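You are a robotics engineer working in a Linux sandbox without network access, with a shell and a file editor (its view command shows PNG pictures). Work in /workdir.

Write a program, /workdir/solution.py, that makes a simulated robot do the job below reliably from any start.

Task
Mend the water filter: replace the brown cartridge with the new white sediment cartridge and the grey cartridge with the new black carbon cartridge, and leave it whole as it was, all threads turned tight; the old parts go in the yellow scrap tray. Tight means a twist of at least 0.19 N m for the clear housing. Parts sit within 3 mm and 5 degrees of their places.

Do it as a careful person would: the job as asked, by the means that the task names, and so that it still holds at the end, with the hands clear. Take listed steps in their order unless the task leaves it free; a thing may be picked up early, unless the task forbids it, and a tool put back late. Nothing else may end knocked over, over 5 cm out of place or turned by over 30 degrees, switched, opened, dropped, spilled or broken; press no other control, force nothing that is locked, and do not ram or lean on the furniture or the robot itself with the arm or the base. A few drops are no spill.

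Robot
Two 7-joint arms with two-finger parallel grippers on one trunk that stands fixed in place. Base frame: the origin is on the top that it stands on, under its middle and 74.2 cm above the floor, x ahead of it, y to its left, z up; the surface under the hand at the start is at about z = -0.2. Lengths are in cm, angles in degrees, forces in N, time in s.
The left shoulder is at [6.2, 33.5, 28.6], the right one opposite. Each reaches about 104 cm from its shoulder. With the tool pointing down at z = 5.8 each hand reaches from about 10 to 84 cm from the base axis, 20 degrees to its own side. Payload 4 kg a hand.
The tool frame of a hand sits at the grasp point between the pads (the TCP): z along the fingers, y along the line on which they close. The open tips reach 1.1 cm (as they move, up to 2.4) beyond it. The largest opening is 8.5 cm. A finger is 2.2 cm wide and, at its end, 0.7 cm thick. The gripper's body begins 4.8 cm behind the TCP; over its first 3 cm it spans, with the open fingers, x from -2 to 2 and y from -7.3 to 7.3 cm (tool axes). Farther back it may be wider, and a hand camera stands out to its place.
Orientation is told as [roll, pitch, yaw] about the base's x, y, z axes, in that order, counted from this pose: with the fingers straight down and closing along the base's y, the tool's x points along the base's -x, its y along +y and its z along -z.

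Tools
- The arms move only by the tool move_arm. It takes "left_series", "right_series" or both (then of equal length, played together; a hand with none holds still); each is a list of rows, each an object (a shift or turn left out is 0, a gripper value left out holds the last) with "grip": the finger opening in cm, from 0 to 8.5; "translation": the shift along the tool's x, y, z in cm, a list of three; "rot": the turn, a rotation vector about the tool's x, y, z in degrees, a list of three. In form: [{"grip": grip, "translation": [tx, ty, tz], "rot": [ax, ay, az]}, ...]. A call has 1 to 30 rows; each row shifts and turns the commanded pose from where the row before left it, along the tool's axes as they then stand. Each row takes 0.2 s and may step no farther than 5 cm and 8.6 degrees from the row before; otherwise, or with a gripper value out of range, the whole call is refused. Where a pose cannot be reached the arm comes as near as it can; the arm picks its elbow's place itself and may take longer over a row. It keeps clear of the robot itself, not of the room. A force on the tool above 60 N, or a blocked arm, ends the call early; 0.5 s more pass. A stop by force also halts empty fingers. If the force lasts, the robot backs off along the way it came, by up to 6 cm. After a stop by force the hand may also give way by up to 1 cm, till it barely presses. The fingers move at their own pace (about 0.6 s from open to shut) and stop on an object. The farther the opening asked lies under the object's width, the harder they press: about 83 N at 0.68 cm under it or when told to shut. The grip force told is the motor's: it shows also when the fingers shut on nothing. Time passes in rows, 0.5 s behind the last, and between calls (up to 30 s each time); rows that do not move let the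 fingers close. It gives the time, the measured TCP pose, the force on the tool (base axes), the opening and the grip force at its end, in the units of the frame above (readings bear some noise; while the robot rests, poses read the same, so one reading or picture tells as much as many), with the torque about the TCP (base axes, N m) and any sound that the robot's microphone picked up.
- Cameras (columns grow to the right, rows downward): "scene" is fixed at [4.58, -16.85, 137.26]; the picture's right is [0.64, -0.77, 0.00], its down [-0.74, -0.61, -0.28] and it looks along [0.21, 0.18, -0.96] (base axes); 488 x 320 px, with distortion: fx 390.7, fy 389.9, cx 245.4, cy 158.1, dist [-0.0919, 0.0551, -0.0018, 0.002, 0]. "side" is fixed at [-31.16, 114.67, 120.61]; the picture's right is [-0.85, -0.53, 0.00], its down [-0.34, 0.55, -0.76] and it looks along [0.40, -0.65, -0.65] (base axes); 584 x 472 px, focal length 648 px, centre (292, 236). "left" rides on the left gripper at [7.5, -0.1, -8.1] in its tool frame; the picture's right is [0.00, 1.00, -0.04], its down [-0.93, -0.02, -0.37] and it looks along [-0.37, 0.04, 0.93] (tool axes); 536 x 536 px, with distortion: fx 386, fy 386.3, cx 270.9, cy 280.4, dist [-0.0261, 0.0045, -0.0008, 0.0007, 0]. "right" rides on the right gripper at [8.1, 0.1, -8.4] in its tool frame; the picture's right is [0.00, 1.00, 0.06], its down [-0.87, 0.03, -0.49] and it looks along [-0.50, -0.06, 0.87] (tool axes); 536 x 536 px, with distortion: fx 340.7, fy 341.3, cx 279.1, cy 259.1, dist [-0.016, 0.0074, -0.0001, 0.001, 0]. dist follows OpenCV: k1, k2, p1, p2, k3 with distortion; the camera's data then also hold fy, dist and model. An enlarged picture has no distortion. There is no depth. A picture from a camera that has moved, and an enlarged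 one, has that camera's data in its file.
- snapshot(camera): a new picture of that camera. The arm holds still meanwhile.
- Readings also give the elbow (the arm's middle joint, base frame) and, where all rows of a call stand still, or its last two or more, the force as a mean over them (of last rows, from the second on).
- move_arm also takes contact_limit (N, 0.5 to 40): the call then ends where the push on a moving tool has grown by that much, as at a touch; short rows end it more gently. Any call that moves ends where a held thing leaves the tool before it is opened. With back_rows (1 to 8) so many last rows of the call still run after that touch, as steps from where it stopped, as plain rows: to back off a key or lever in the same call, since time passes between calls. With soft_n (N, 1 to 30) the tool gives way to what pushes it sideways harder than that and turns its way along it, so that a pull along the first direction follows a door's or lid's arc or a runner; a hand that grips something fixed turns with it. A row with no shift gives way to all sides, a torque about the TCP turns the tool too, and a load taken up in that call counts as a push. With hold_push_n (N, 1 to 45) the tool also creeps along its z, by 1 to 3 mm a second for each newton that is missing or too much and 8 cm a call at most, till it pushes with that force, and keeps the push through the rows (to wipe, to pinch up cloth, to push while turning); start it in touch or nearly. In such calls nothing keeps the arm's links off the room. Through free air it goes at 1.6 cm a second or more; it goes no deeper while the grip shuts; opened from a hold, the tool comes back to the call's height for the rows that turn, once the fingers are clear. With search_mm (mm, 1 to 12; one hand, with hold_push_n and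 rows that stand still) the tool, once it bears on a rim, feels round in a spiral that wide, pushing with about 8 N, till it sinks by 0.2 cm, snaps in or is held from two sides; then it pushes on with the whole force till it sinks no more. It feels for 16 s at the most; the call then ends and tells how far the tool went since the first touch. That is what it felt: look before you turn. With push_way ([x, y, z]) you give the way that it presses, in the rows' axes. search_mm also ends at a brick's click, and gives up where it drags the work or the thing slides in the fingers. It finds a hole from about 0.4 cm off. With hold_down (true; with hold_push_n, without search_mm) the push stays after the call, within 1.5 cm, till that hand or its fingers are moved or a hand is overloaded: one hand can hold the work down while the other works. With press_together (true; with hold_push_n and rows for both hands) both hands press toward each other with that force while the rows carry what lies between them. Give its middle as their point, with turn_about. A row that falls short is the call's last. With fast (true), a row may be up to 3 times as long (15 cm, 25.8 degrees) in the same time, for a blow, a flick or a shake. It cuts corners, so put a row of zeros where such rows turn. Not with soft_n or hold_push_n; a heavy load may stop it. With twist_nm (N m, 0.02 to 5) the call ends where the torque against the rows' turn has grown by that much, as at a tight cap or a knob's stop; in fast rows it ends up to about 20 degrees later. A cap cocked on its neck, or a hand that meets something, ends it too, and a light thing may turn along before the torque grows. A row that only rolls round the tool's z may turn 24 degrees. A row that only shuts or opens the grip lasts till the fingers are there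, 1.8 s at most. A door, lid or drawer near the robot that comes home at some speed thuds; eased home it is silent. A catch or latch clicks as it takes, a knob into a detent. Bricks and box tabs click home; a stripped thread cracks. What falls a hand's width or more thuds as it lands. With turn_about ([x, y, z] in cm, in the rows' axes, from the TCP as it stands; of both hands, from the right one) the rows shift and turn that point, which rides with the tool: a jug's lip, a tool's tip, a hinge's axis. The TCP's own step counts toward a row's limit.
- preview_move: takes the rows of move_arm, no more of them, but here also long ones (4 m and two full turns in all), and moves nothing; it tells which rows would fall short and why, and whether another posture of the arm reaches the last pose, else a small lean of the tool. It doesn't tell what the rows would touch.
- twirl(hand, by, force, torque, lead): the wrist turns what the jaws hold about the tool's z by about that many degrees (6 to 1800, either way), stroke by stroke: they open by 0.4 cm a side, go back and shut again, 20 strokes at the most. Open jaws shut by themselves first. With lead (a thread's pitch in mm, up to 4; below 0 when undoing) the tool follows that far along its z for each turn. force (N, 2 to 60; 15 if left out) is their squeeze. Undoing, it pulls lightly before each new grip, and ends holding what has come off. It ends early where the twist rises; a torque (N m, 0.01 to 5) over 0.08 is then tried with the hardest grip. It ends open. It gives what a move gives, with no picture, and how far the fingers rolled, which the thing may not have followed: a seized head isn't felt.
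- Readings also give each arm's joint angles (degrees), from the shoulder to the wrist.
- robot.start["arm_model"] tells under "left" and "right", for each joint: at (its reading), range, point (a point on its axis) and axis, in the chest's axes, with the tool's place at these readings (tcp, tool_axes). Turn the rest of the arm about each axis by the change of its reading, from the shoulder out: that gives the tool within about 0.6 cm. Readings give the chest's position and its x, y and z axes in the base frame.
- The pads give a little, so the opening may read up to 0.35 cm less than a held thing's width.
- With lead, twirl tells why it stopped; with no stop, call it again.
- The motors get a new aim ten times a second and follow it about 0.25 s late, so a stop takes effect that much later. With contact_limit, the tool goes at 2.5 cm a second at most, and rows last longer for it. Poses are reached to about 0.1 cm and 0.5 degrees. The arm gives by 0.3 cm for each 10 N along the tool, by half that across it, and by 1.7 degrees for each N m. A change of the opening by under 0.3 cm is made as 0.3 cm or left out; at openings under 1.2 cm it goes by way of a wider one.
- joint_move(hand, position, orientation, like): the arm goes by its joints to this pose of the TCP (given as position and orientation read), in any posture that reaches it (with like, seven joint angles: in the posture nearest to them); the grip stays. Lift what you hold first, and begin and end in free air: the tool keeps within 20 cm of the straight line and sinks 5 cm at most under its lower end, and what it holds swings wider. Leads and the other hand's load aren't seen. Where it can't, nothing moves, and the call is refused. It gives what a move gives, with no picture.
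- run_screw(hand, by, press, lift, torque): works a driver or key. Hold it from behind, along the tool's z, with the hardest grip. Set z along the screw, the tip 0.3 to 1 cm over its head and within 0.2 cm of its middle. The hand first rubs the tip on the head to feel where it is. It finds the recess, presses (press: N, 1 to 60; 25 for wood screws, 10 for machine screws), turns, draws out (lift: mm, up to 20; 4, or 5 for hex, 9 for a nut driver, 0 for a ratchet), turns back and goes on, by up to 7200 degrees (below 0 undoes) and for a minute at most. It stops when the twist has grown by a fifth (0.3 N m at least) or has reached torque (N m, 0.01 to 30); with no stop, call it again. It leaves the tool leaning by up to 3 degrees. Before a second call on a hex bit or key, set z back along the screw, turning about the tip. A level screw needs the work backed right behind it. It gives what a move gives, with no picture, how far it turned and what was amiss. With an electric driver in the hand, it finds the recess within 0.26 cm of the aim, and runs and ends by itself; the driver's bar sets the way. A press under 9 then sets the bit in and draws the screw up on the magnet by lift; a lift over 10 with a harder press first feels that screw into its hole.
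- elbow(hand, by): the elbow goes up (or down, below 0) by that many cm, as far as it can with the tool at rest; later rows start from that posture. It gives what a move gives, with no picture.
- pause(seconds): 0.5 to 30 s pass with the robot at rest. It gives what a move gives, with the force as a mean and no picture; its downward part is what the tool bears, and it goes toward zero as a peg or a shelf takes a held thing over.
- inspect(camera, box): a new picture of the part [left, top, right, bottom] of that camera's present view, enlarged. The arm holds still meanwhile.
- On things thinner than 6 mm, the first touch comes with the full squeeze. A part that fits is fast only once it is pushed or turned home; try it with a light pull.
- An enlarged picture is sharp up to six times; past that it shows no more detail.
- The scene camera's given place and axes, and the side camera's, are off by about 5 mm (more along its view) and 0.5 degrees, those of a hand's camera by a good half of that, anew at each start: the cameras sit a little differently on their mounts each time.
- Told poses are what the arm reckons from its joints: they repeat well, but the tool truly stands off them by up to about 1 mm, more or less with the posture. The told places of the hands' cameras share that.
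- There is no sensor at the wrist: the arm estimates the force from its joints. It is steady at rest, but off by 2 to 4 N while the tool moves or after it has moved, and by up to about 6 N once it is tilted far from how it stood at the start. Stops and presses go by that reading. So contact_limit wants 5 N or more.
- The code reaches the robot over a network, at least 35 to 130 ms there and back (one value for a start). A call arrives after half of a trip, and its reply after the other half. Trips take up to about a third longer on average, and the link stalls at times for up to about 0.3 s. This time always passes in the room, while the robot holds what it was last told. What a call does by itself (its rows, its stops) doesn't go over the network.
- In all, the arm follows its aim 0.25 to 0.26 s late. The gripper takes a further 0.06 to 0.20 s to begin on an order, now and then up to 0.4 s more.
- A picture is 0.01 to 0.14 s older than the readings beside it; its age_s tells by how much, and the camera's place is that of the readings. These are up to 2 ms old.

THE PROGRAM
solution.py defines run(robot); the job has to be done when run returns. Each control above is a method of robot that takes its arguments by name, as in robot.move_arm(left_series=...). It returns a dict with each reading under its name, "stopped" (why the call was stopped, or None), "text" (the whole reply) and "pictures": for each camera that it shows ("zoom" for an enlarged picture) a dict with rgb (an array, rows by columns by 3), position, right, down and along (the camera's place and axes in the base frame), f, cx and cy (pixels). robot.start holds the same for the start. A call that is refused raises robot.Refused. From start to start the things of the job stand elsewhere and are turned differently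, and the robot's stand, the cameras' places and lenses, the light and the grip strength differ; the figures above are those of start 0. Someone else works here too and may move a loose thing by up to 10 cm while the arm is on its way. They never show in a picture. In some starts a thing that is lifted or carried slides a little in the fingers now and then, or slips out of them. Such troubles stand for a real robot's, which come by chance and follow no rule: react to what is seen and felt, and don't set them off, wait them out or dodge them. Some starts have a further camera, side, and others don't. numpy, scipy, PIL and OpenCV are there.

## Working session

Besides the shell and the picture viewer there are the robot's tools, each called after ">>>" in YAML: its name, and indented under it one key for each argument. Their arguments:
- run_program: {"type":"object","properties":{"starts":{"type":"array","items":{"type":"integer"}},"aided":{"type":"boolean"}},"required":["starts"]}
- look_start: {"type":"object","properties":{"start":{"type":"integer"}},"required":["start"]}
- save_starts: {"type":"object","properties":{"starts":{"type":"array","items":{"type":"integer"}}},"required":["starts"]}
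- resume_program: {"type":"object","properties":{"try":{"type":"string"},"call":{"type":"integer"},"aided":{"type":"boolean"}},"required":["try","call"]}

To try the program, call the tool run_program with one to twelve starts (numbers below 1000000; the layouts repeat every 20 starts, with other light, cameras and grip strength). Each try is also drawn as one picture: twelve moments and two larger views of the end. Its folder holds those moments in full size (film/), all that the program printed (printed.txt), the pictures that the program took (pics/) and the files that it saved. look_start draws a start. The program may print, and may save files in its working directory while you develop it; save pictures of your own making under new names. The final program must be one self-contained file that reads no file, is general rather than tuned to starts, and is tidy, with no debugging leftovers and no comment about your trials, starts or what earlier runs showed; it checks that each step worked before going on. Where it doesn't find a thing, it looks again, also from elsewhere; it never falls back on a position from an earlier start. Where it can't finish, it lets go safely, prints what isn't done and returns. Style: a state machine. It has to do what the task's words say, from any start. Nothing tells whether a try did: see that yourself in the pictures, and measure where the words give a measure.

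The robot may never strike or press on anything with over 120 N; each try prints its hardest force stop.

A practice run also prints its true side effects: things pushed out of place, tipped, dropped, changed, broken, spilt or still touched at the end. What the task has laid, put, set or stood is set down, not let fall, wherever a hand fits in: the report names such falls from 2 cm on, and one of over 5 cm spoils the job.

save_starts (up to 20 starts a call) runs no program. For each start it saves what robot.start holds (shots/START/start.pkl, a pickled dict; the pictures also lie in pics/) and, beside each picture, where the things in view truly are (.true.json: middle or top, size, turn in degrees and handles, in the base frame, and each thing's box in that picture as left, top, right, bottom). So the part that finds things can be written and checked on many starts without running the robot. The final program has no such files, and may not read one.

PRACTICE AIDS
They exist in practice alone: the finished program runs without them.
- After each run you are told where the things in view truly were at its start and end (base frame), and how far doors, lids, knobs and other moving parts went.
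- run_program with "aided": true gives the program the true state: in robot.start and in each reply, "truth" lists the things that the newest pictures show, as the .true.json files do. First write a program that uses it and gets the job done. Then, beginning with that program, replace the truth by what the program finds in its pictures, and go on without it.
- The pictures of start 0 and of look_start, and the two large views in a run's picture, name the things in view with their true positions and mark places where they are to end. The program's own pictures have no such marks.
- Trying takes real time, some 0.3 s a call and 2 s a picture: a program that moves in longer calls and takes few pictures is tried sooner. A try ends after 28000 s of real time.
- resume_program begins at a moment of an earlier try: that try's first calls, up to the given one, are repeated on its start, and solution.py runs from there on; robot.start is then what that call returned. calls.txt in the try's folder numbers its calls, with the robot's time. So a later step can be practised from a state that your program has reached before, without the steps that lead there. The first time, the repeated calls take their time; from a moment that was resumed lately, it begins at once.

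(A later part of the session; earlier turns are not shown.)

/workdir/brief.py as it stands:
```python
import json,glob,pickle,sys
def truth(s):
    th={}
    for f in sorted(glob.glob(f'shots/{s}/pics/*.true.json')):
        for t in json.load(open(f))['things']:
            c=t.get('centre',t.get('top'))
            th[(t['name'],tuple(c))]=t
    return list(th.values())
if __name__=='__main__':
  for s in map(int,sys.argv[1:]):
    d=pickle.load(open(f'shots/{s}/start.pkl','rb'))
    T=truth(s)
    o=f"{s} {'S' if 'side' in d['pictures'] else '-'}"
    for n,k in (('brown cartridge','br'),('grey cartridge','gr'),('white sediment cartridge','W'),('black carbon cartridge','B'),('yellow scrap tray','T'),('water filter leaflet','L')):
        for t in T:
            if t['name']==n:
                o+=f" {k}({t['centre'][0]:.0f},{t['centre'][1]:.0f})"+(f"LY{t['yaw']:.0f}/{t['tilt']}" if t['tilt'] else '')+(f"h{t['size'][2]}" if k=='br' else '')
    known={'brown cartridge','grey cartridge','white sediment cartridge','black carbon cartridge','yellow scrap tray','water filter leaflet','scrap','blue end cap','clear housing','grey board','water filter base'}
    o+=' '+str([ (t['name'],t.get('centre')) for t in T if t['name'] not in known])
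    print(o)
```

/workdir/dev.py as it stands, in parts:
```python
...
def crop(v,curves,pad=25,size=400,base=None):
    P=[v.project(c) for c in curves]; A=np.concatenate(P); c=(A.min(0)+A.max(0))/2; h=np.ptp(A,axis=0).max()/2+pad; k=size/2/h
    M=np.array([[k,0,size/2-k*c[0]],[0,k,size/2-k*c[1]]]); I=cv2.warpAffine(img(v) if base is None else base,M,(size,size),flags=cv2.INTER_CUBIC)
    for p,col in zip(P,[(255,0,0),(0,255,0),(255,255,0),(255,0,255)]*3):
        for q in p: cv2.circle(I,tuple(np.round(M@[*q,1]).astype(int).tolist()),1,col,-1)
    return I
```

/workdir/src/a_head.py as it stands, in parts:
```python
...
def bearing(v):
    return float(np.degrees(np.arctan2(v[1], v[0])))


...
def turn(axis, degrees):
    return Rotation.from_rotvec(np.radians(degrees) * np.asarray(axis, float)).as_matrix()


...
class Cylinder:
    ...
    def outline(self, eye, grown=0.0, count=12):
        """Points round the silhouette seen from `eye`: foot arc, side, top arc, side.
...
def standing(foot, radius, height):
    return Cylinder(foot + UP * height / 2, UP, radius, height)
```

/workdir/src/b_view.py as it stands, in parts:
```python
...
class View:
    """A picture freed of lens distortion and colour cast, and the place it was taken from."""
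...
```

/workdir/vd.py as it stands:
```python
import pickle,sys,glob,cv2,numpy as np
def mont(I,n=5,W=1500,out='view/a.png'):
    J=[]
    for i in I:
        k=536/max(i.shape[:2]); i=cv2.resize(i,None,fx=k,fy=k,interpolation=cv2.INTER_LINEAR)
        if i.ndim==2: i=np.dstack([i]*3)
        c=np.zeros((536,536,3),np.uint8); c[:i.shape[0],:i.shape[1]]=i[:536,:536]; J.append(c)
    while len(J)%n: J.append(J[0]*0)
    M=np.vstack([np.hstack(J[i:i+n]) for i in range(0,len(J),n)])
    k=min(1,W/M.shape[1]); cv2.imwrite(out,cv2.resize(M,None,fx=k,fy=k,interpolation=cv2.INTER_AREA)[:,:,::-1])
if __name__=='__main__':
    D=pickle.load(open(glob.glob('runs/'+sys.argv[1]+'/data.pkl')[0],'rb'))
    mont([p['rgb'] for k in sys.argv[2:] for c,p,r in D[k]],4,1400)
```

View /workdir/view/a.png

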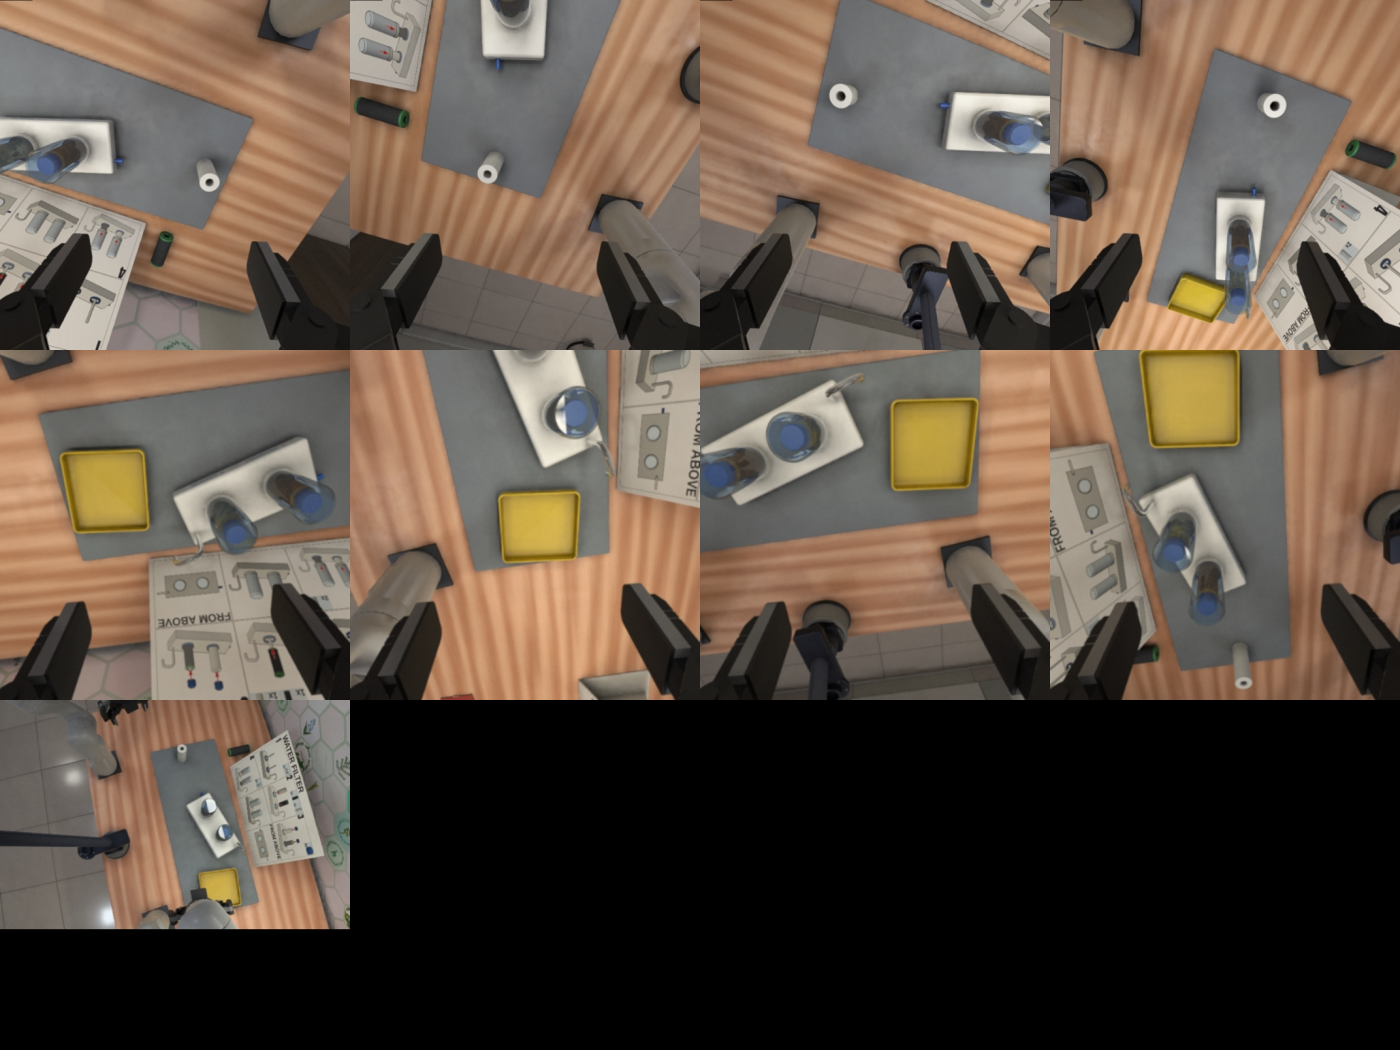

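```bash
cd /workdir && ls runs/003_start0 runs/005_start0 runs/007_start0 runs/008_start0 runs/009_start0 | grep -v json | tr '\n' ' '; python3 brief.py $(seq 0 19); python3 -c "
import cv2
from vd import mont
mont([cv2.imread('runs/003_start0/%s.png'%n)[:,:,::-1] for n in ('leaf','side','side2','top')],2,1100)"
```

```text
runs/003_start0: calls.txt film film.png leaf.pkl leaf.png leafz0.pkl leafz0.png leafz1.pkl leafz1.png leafz2.pkl leafz2.png pics printed.txt side.pkl side.png side2.pkl side2.png solution.py top.pkl top.png  runs/005_start0: a0.pkl a0.png a1.pkl a1.png a2.pkl a2.png a3.pkl a3.png a4.pkl a4.png a5.pkl a5.png calls.txt film film.png pics printed.txt solution.py  runs/007_start0: a0.pkl a0.png a2.pkl a2.png a3.pkl a3.png a4.pkl a4.png a5.pkl a5.png calls.txt film film.png pics printed.txt solution.py  runs/008_start0: a0.pkl a0.png a1.pkl a1.png a2.pkl a2.png a3.pkl a3.png a4.pkl a4.png a5.pkl a5.png calls.txt film film.png pics printed.txt solution.py  runs/009_start0: a0.pkl a0.png a1.pkl a1.png calls.txt film film.png pics printed.txt solution.py 0 S br(37,8)h8.8 gr(37,-2) W(33,34) B(51,29) T(30,-21) L(55,0) []
1 S br(36,-6)h9.4 gr(35,-16) W(27,5) B(26,26) T(27,-38) L(56,-11) []
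2 S br(40,-1)h9.5 gr(40,-12) W(50,31) B(38,21) T(34,-33) L(60,-7) []
3 S br(37,-0)h8.8 gr(37,-10) W(30,15) B(42,26) T(31,-32) L(57,0) []
4 S br(36,13)h9.3 gr(36,2) W(38,35) B(33,44) T(32,-19) L(57,10) []
5 S br(34,4)h9.6 gr(33,-8) W(30,19) B(30,31) T(25,-29) L(53,-3) []
6 S br(39,7)h9.1 gr(39,-4) W(34,21) B(56,38)LY133/90 T(31,-21) L(61,3) []
7 S br(37,-1)h9.0 gr(39,-11) W(37,25) B(60,20)LY84/90 T(32,-29) L(61,-7) []
8 S br(37,3)h9.5 gr(40,-8) W(34,34) B(49,27) T(38,-30) L(61,-4) []
9 S br(38,7)h9.3 gr(38,-3) W(37,40)LY0/90 B(45,26) T(32,-25) L(58,-3) []
10 S br(43,4)h9.0 gr(53,5) W(20,-3) B(23,12) T(76,-4) L(52,24) []
11 S br(39,1)h10.1 gr(37,-11) W(40,26) B(29,10) T(33,-31) L(58,-9) []
12 S br(42,1)h9.1 gr(42,-9) W(42,23) B(40,31) T(37,-28) L(62,-2) []
13 S br(34,6)h8.8 gr(34,-4) W(39,28) B(31,21) T(28,-24) L(53,-3) []
14 S br(35,6)h10.1 gr(32,-6) W(48,24) B(20,28) T(31,-27) L(54,-5) []
15 S br(40,4)h9.9 gr(44,-7) W(33,25) B(44,24) T(36,-23) []
16 S br(36,-10)h9.4 gr(35,-21) W(39,4) B(34,13) T(28,-40) L(58,-14) []
17 S br(39,1)h9.0 gr(40,-9) W(29,24) B(44,20) T(39,-29) L(62,-2) []
18 S br(38,7)h10.0 gr(36,-4) W(42,29) B(34,43) T(30,-24) L(56,-0) []
19 S br(42,6)h9.9 gr(39,-5) W(40,25) B(43,36) T(38,-25) L(62,5) []
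```

View /workdir/view/a.png

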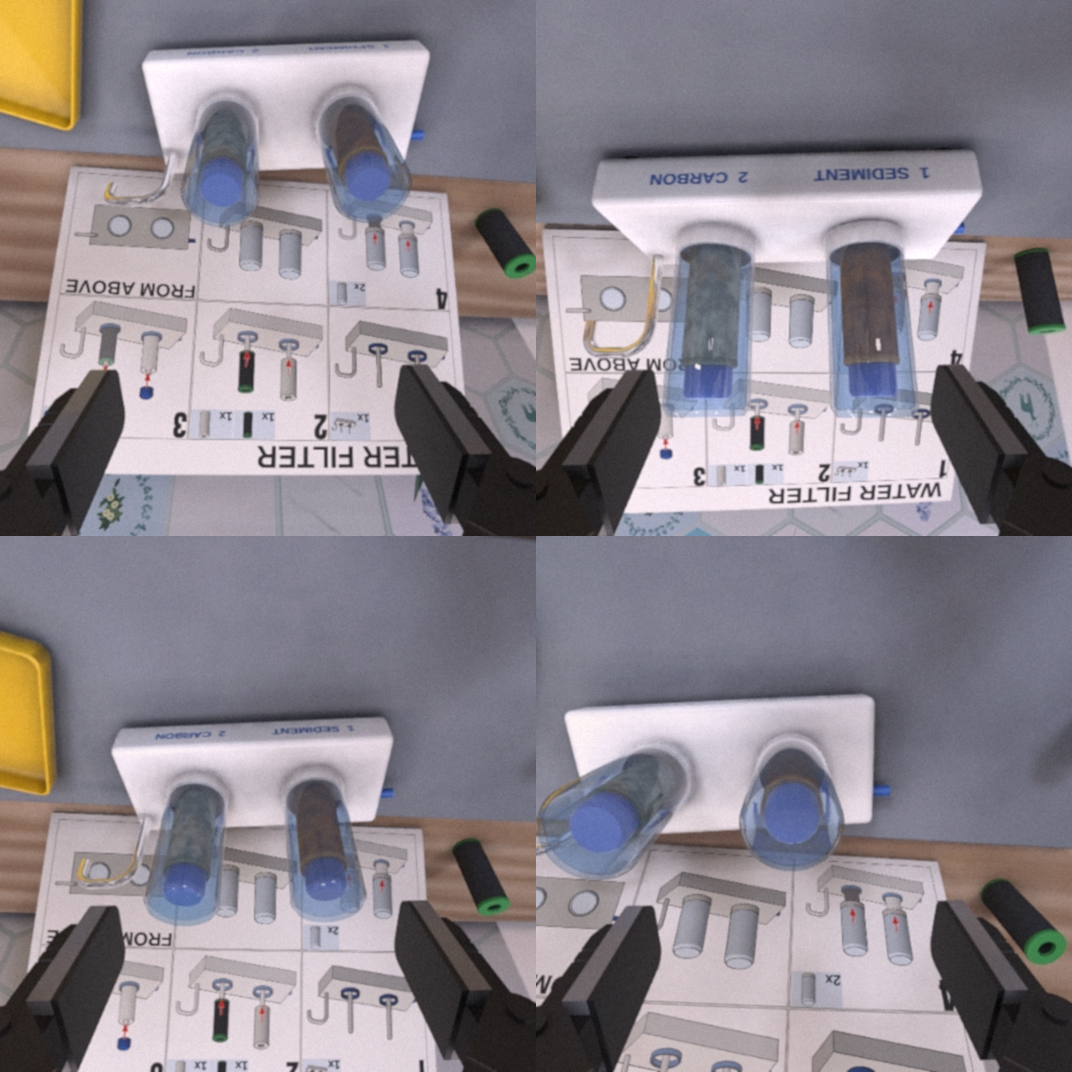

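```bash
cd /workdir && python3 -c "
import pickle
d=pickle.load(open('shots/0/start.pkl','rb'))
print([k for k in d]); 
for h in('left','right'): print(d['arm_model'][h])
print({k:v for k,v in d['arm_model'].items() if k not in('left','right')})
print({k:v for k,v in d['pictures']['left'].items() if k!='rgb'})
"; python3 -c "
import cv2,glob
from vd import mont
F=sorted(glob.glob('runs/00[5789]_start0/a?.png')); print(F)
mont([cv2.imread(f)[:,:,::-1] for f in F],5,1700)"
```

```text
['stopped', 'text', 't', 'left_position', 'left_orientation', 'left_contact_force', 'left_wrist_torque', 'left_width', 'left_grip_force', 'left_joint angles', 'left_elbow', 'right_position', 'right_orientation', 'right_contact_force', 'right_wrist_torque', 'right_width', 'right_grip_force', 'right_joint angles', 'right_elbow', 'chest position', 'chest axes', 'pictures', 'arm_model']
{'at': [18.37, 1.93, -12.58, 86.06, 0.36, 92.15, 149.04], 'range': [[-175.0, 175.0], [-126.0, 126.0], [-175.0, 175.0], [2.0, 145.0], [-175.0, 175.0], [-117.0, 117.0], [-175.0, 175.0]], 'point': [[6.0, 33.0, -12.83], [6.17, 33.51, 0.0], [7.04, 33.89, 21.03], [7.39, 33.12, 42.06], [24.93, 21.87, 42.81], [34.0, 16.41, 43.19], [33.96, 16.4, 26.45]], 'axis': [[0.0, 0.0, -1.0], [0.3152, 0.949, 0.0], [0.0319, -0.0106, 0.9994], [0.5142, 0.8577, -0.0073], [0.8573, -0.5136, 0.0359], [0.514, 0.8578, -0.001], [-0.0019, 0.0, -1.0]], 'slides': [False, False, False, False, False, False, False], 'tcp': [33.93, 16.4, 12.24], 'tool_axes': [[-1.0, -0.0006, 0.0019], [-0.0006, 1.0, 0.0], [-0.0019, 0.0, -1.0]]}
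{'at': [6.25, 22.33, -34.41, 81.79, 12.62, 79.73, 139.09], 'range': [[-175.0, 175.0], [-126.0, 126.0], [-175.0, 175.0], [2.0, 145.0], [-175.0, 175.0], [-117.0, 117.0], [-175.0, 175.0]], 'point': [[6.0, -33.0, -12.83], [6.06, -33.53, 0.0], [14.07, -33.3, 19.46], [21.63, -31.94, 39.06], [36.75, -18.03, 35.48], [44.62, -11.19, 33.6], [44.61, -11.18, 16.85]], 'axis': [[0.0, 0.0, 1.0], [-0.1089, 0.9941, 0.0], [-0.3777, -0.0414, -0.925], [-0.6094, 0.7632, 0.2147], [-0.7439, -0.6441, 0.1782], [-0.6546, 0.7559, -0.0002], [-0.0002, 0.0001, 1.0]], 'slides': [False, False, False, False, False, False, False], 'tcp': [44.61, -11.18, 2.65], 'tool_axes': [[-1.0, 0.0003, -0.0002], [0.0003, 1.0, -0.0001], [0.0002, -0.0001, -1.0]]}
{}
{'position': array([26.56, 16.3 , 48.94]), 'right': array([1.000e-04, 9.991e-01, 4.280e-02]), 'down': array([ 0.9302, -0.0157,  0.3666]), 'along': array([ 0.3669,  0.0398, -0.9294]), 'f': 386.0, 'cx': 270.9, 'cy': 280.4, 'fy': 386.3, 'dist': array([-0.0261,  0.0045, -0.0008,  0.0007,  0.    ]), 'model': 'radial', 'age_s': 0.085}
['runs/005_start0/a0.png', 'runs/005_start0/a1.png', 'runs/005_start0/a2.png', 'runs/005_start0/a3.png', 'runs/005_start0/a4.png', 'runs/005_start0/a5.png', 'runs/007_start0/a0.png', 'runs/007_start0/a2.png', 'runs/007_start0/a3.png', 'runs/007_start0/a4.png', 'runs/007_start0/a5.png', 'runs/008_start0/a0.png', 'runs/008_start0/a1.png', 'runs/008_start0/a2.png', 'runs/008_start0/a3.png', 'runs/008_start0/a4.png', 'runs/008_start0/a5.png', 'runs/009_start0/a0.png', 'runs/009_start0/a1.png']
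```

View /workdir/view/a.png

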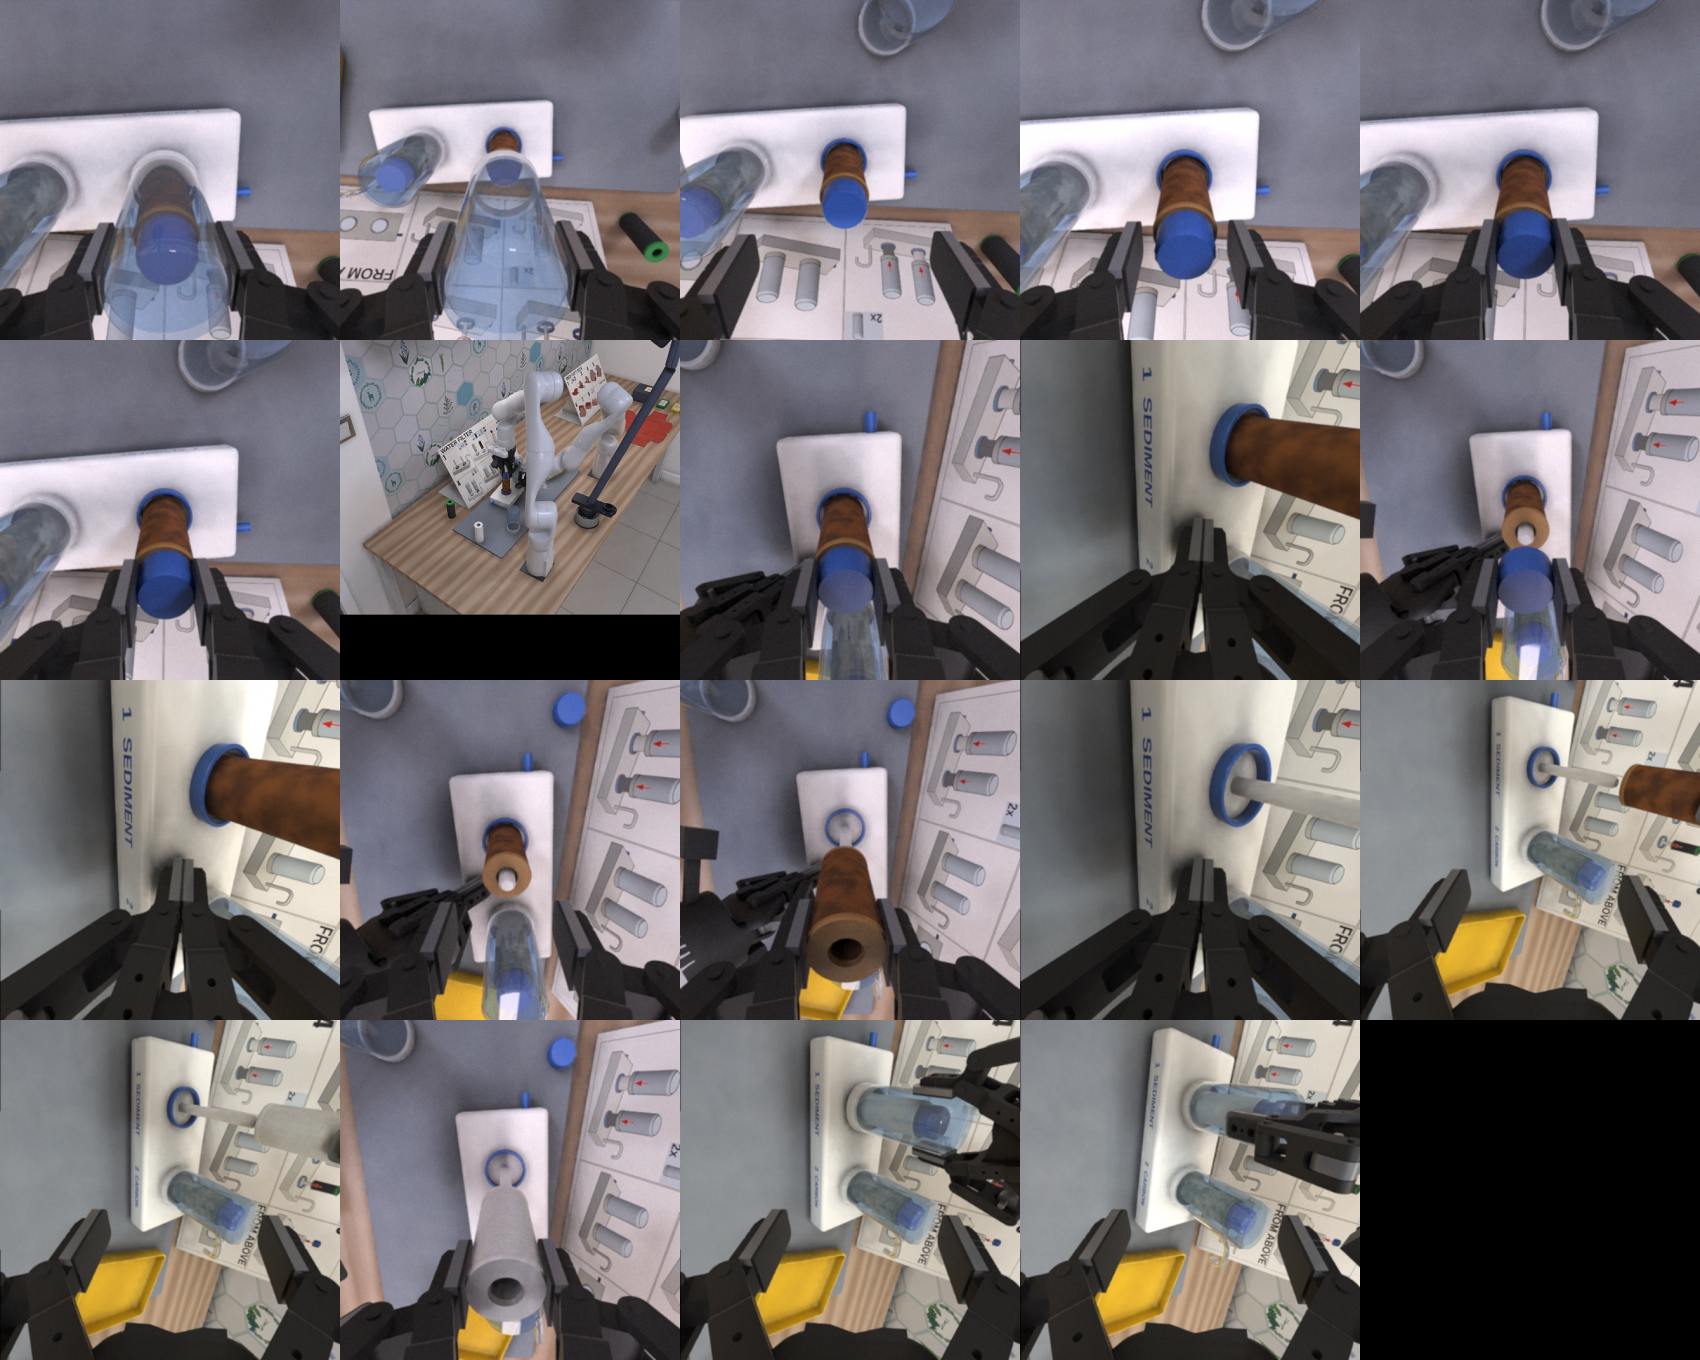

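```bash
cd /workdir && ls runs/008_start0/pics | head -8; ls runs/008_start0/pics | wc -l; head -c 600 runs/008_start0/calls.txt; cat runs/008_start0/pics/$(ls runs/008_start0/pics | grep json | head -1); df -h . | tail -1; cat > t5.py <<'E'
exec(open('dev.py').read())
I=[]
a=np.array([36.8,7.7,4.5]); b=np.array([37.3,-2.5,4.5]); m=(a+b)/2; A=turn(UP,bearing(b-a))
def seg(P,n=8): return np.concatenate([np.linspace(p,q,n) for p,q in zip(P,P[1:])])@A.T+m
deck=seg([(-11.2,-5.1,0),(11.2,-5.1,0),(11.2,5.1,0),(-11.2,5.1,0),(-11.2,-5.1,0),(-11.2,-5.1,-3.7),(11.2,-5.1,-3.7)],14)
sp=seg([(9.6,2.8,0),(9.6,2.8,8.3),(15.4,2.8,8.3),(15.4,2.8,4)])
for f in ('003_start0/side','003_start0/side2','003_start0/leaf'):
    v=View(pickle.load(open('runs/'+f+'.pkl','rb')))
    I.append(crop(v,[deck,sp,standing(a+UP*8.8,1.48,1.9).outline(v.origin),standing(b,2.65,11.7).outline(v.origin)],size=536))
for f in ('008_start0/a2','008_start0/a3','008_start0/a5'):
    v=View(pickle.load(open('runs/'+f+'.pkl','rb')))
    I.append(crop(v,[standing(a,2.25,0.8).outline(v.origin)],size=536))
mont(I,3,1600)
E
python3 t5.py
```

```text
090_left.json
090_left.png
101_left.json
101_left.png
102_right.json
102_right.png
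106_right.json
106_right.png
18
1 2.2 s move_arm
2 4.2 s move_arm
3 5.0 s move_arm
4 6.2 s move_arm
5 7.9 s move_arm
6 9.2 s move_arm
7 9.4 s snapshot
8 10.7 s move_arm
9 10.8 s snapshot
10 12.2 s move_arm
11 12.3 s snapshot
12 14.0 s move_arm
13 14.1 s snapshot
14 15.5 s move_arm
15 19.1 s move_arm
16 20.7 s move_arm
17 22.0 s move_arm
18 22.1 s snapshot
19 23.4 s move_arm
20 23.6 s snapshot
21 24.9 s move_arm
22 25.1 s snapshot
23 26.6 s move_arm
24 26.7 s snapshot
25 27.7 s move_arm
26 31.3 s move_arm
27 32.5 s move_arm
28 33.8 s move_arm
29 34.0 s snapshot
30 35.3 s move_arm
31 35.4 s snapshot
32 36.8 s move_arm
33 36.9 {"position": [36.44, 15.13, 28.21], "right": [0.9991, -0.0035, 0.0437], "down": [-0.0194, -0.9293, 0.3687], "along": [0.0394, -0.3691, -0.9285], "f": 386.0, "cx": 270.9, "cy": 280.4, "fy": 386.3, "dist": [-0.0261, 0.0045, -0.0008, 0.0007, 0], "model": "radial", "age_s": 0.085}/dev/vda        252G  2.2G   79G   3% /
```

View /workdir/view/a.png

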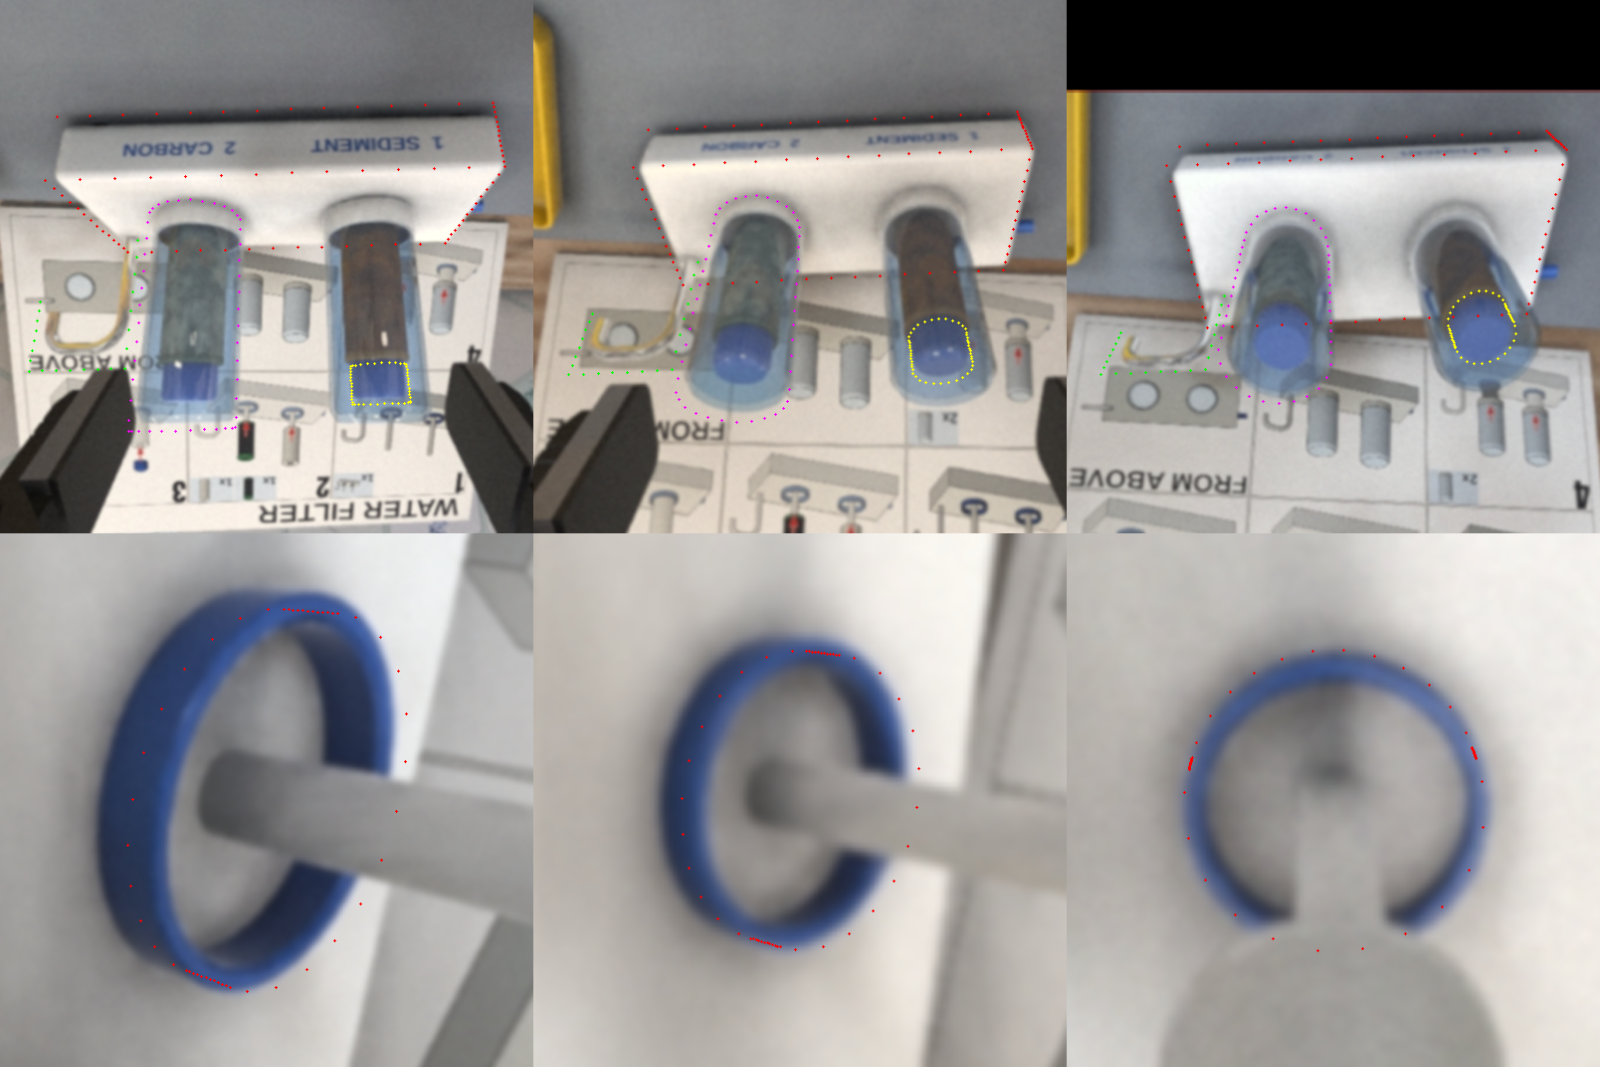

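```bash
cd /workdir && for r in 009 010; do sed -n '/^def run/,$p' runs/${r}_start0/solution.py; grep -v TRUTH runs/${r}_start0/printed.txt | cut -c1-230 | grep -v "^go" | tail -22; done
```

```text
def run(robot):
    b=B(robot); h='left'
    x,y=36.62,7.62
    R=down(270)
    b.raw(h,[{'translation':[0,0,-0.1]}])
    b.grip(h,5)
    b.go(h,[x,y,21],R)
    b.go(h,[43,19.95,21],R)
    fine(b,h,[43,19.95,3.35],R,1)
    b.grip(h,2.2)
    b.go(h,[43,20,21],R)
    b.go(h,[x,y,18.5],R)
    b.go(h,[x,y,14],R,step=0.2,contact_limit=6)
    N=('blue end cap','water filter base')
    tr(robot,'left',names=N)
    b.raw(h,[{}]*6,hold_push_n=10)
    tr(robot,'left',names=N)
    b.raw(h,[{}]*6,hold_push_n=18)
    tr(robot,'left',names=N)
    b.raw(h,[{}]*6,hold_push_n=30)
    tr(robot,'left',names=N)
    b.grip(h,5); b.go(h,[x,y,21],R);
    b.go(h,[24.15,22,20],down(180),grip=8.5)
    b.go(h,[24.15,22,10.35],down(180)); b.grip(h,4.7)
    b.go(h,[24.15,22,27],down(180))
    R=down(200)
    b.go(h,[x,y,27],R)
    b.go(h,[x,y,17],R,step=0.5,contact_limit=6)
    b.go(h,[x,y,13],R,step=0.2,contact_limit=6)
    N=('clear housing','water filter base')
    tr(robot,'left',names=N)
    b.save('a0',robot.snapshot(camera='right')['pictures']['right'])
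    for i in range(3):
        b.last=robot.twirl(hand='left',by=720,force=30,lead=3,torque=0.27); b.show('left','twirl')
        tr(robot,'left',names=N)
        if b.last['stopped']: break
    b.save('a1',robot.snapshot(camera='right')['pictures']['right'])
raw t 134.2 [36.7, 7.46, 12.69] [0.1, -0.1, -89.9] F [-0.7, 1.6, 15.7] T [0.27, 0.17, 0.14] w 3.52 g 47.0 j  STOP None []
raw t 135.9 [36.68, 7.47, 12.68] [0.1, -0.1, -89.9] F [0.3, -0.4, 0.4] T [0.22, -0.13, 0.15] w 4.96 g 0.1 j  STOP None []
raw t 142.3 [43.05, 19.92, 3.32] [0.2, 0.2, -90.3] F [0.6, -0.1, 0.0] T [0.17, -0.04, 0.03] w 2.96 g 81.5 j  STOP None []
raw t 151.3 [36.71, 7.6, 15.95] [-0.1, -0.3, -90.1] F [0.7, 1.4, 8.7] T [-0.07, 0.16, 0.2] w 2.96 g 80.6 j  STOP None []
raw t 153.3 [36.73, 7.62, 15.86] [-0.7, -0.2, -90.1] F [-0.3, 3.8, 17.5] T [0.01, 0.57, 0.21] w 2.96 g 81.5 j  STOP None ['heard: snap']
raw t 155.2 [36.73, 7.62, 15.85] [-0.5, -0.2, -90.1] F [-3.8, 5.8, 31.1] T [0.13, 0.49, 0.22] w 2.96 g 80.8 j  STOP None []
raw t 157.0 [36.73, 7.61, 15.83] [-0.5, -0.1, -90.1] F [0.1, 0.9, 0.0] T [-0.15, 0.15, 0.2] w 5.0 g 0.1 j  STOP None []
raw t 164.2 [24.2, 21.97, 10.38] [0.0, 0.0, -179.8] F [0.4, -0.7, 0.3] T [0.33, 0.06, 0.18] w 5.32 g 48.9 j  STOP None []
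twirl t 227.6 [36.3, 7.85, 14.21] [-0.6, -0.3, 19.9] F [0.9, 0.4, 0.7] T [0.08, -0.03, 0.06] w 6.52 g 0.1 j [8, 30, -44, 110, 28, 50, 93] STOP None ['fingers rolled: 720.0', 'strokes: 5']
twirl t 254.5 [36.18, 7.86, 14.17] [-0.7, 1.4, 100.8] F [0.3, -0.2, -0.5] T [0.23, -0.2, 0.1] w 6.48 g 0.1 j [22, 25, -23, 112, 13, 44, 27] STOP the twist at the wrist rose to the torque asked for ['fingers rolled: 139.0', 'stroke
def run(robot):
    b=B(robot); h='left'
    x,y=36.77,7.7
    jm(b,h,[x,y,24],down(50))
    b.go(h,[x,y,14],down(50))
    R=down(0,52,205)@Rot.from_euler('z',80,degrees=True).as_matrix()
    tip=np.array([34.5,2.4,4.5])
    jm(b,'right',tip-R[:,2]*2.4+[-8,-4,15],R)
    jm(b,'right',tip-R[:,2]*2.4+[-3,0,4],R)
    b.go('right',tip-R[:,2]*2.4+[-3,0,4],R,grip=0)
    b.go('right',tip-R[:,2]*2.4+[0,0,1.2],R)
    pw=list(map(float,R.T@[0,0,-1]))
    b.raw('right',[{}]*12,hold_push_n=20,push_way=pw,hold_down=True)
    N=('clear housing',)
    b.save('a0',robot.snapshot(camera='side')['pictures']['side'])
    b.save('a1',robot.snapshot(camera='scene')['pictures']['scene'])
    jm(b,h,[x,y,14],down(240))
    b.grip(h,4.5)
    b.raw(h,[{'rot':[0,0,20],'translation':[0,0,0.3*20/360]}]*10,twist_nm=0.3,soft_n=5);print(b.last['left_joint angles'])
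    tr(robot,'left',names=N)
    b.grip(h,6.5)
    jm(b,h,[x,y,14],down(240))
    b.grip(h,4.5)
    b.raw(h,[{'rot':[0,0,10],'translation':[0,0,0.3*10/360]}]*3)
    for i in range(22):
        b.last=robot.move_arm(left_series=[{'rot':[0,0,4]}]); print(b.last['left_orientation'][2],b.last['left_wrist_torque'][2],extra(b.last),end=' | ')
        if i%7==0: tr(robot,'left',names=N)
    b.grip(h,6.5)
jm t 3.7 [36.79, 7.74, 23.95] [0.0, 0.1, 49.9] F [0.2, 0.5, 0.9] T [0.15, -0.07, 0.11] w 8.52 g 0.1 j [39, 16, 0, 100, 0, 63, 91] STOP None []
jm t 16.8 [24.76, -2.36, 21.01] [51.1, 11.7, -74.5] F [-0.5, 0.3, -1.1] T [0.08, -0.09, 0.08] w 8.52 g 0.1 j [53, 24, -58, 145, 87, 72, -80] STOP None []
jm t 20.1 [29.8, 1.6, 9.96] [51.0, 11.7, -74.4] F [-1.2, -0.2, -0.6] T [0.1, 0.03, 0.0] w 8.52 g 0.0 j [85, 41, -2, 145, 122, 56, -110] STOP None []
raw t 25.4 [32.67, 1.58, 6.47] [52.1, 11.9, -74.1] F [-6.8, -3.5, 20.3] T [-0.13, -0.22, -0.1] w 0.0 g 58.2 j  STOP None []
jm t 36.0 [36.74, 7.7, 14.04] [0.2, 0.1, -120.0] F [0.4, 0.4, -0.5] T [0.06, 0.05, 0.05] w 8.52 g 0.1 j [41, 24, 2, 110, -1, 46, -98] STOP None []
raw t 38.0 [36.82, 7.65, 14.08] [0.3, 0.1, -120.0] F [0.0, 0.6, 1.8] T [-0.14, -0.12, 0.05] w 5.24 g 80.9 j  STOP None []
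raw t 44.8 [36.89, 7.8, 13.92] [0.4, 0.1, 40.0] F [1.9, 1.7, 0.9] T [-0.05, -0.04, 0.17] w 5.24 g 80.6 j  STOP None []
[5.5, 34.1, -49.2, 108.2, 31.9, 53.0, 69.9]
raw t 46.0 [36.81, 7.75, 13.89] [0.5, 0.1, 40.0] F [-0.1, 0.9, 0.9] T [-0.01, 0.01, 0.09] w 6.52 g 0.1 j  STOP None []
jm t 55.3 [36.8, 7.73, 13.99] [-0.2, -0.1, -120.3] F [0.4, 0.1, 0.0] T [0.12, -0.06, 0.14] w 6.52 g 0.0 j [40, 24, 2, 110, -1, 46, -98] STOP None []
raw t 57.0 [36.84, 7.7, 14.03] [-0.1, -0.1, -119.8] F [2.7, 0.9, 0.2] T [0.15, -0.06, 0.14] w 5.32 g 80.8 j  STOP None []
raw t 58.2 [36.82, 7.72, 14.01] [-0.1, -0.2, -150.0] F [1.8, 1.4, 0.3] T [-0.03, 0.24, -0.05] w 5.32 g 81.3 j  STOP None []
raw t 78.0 [36.74, 7.72, 13.93] [0.0, -0.2, 121.8] F [-0.1, -0.1, 0.3] T [0.44, -0.03, 0.02] w 6.56 g 0.1 j  STOP None []
```

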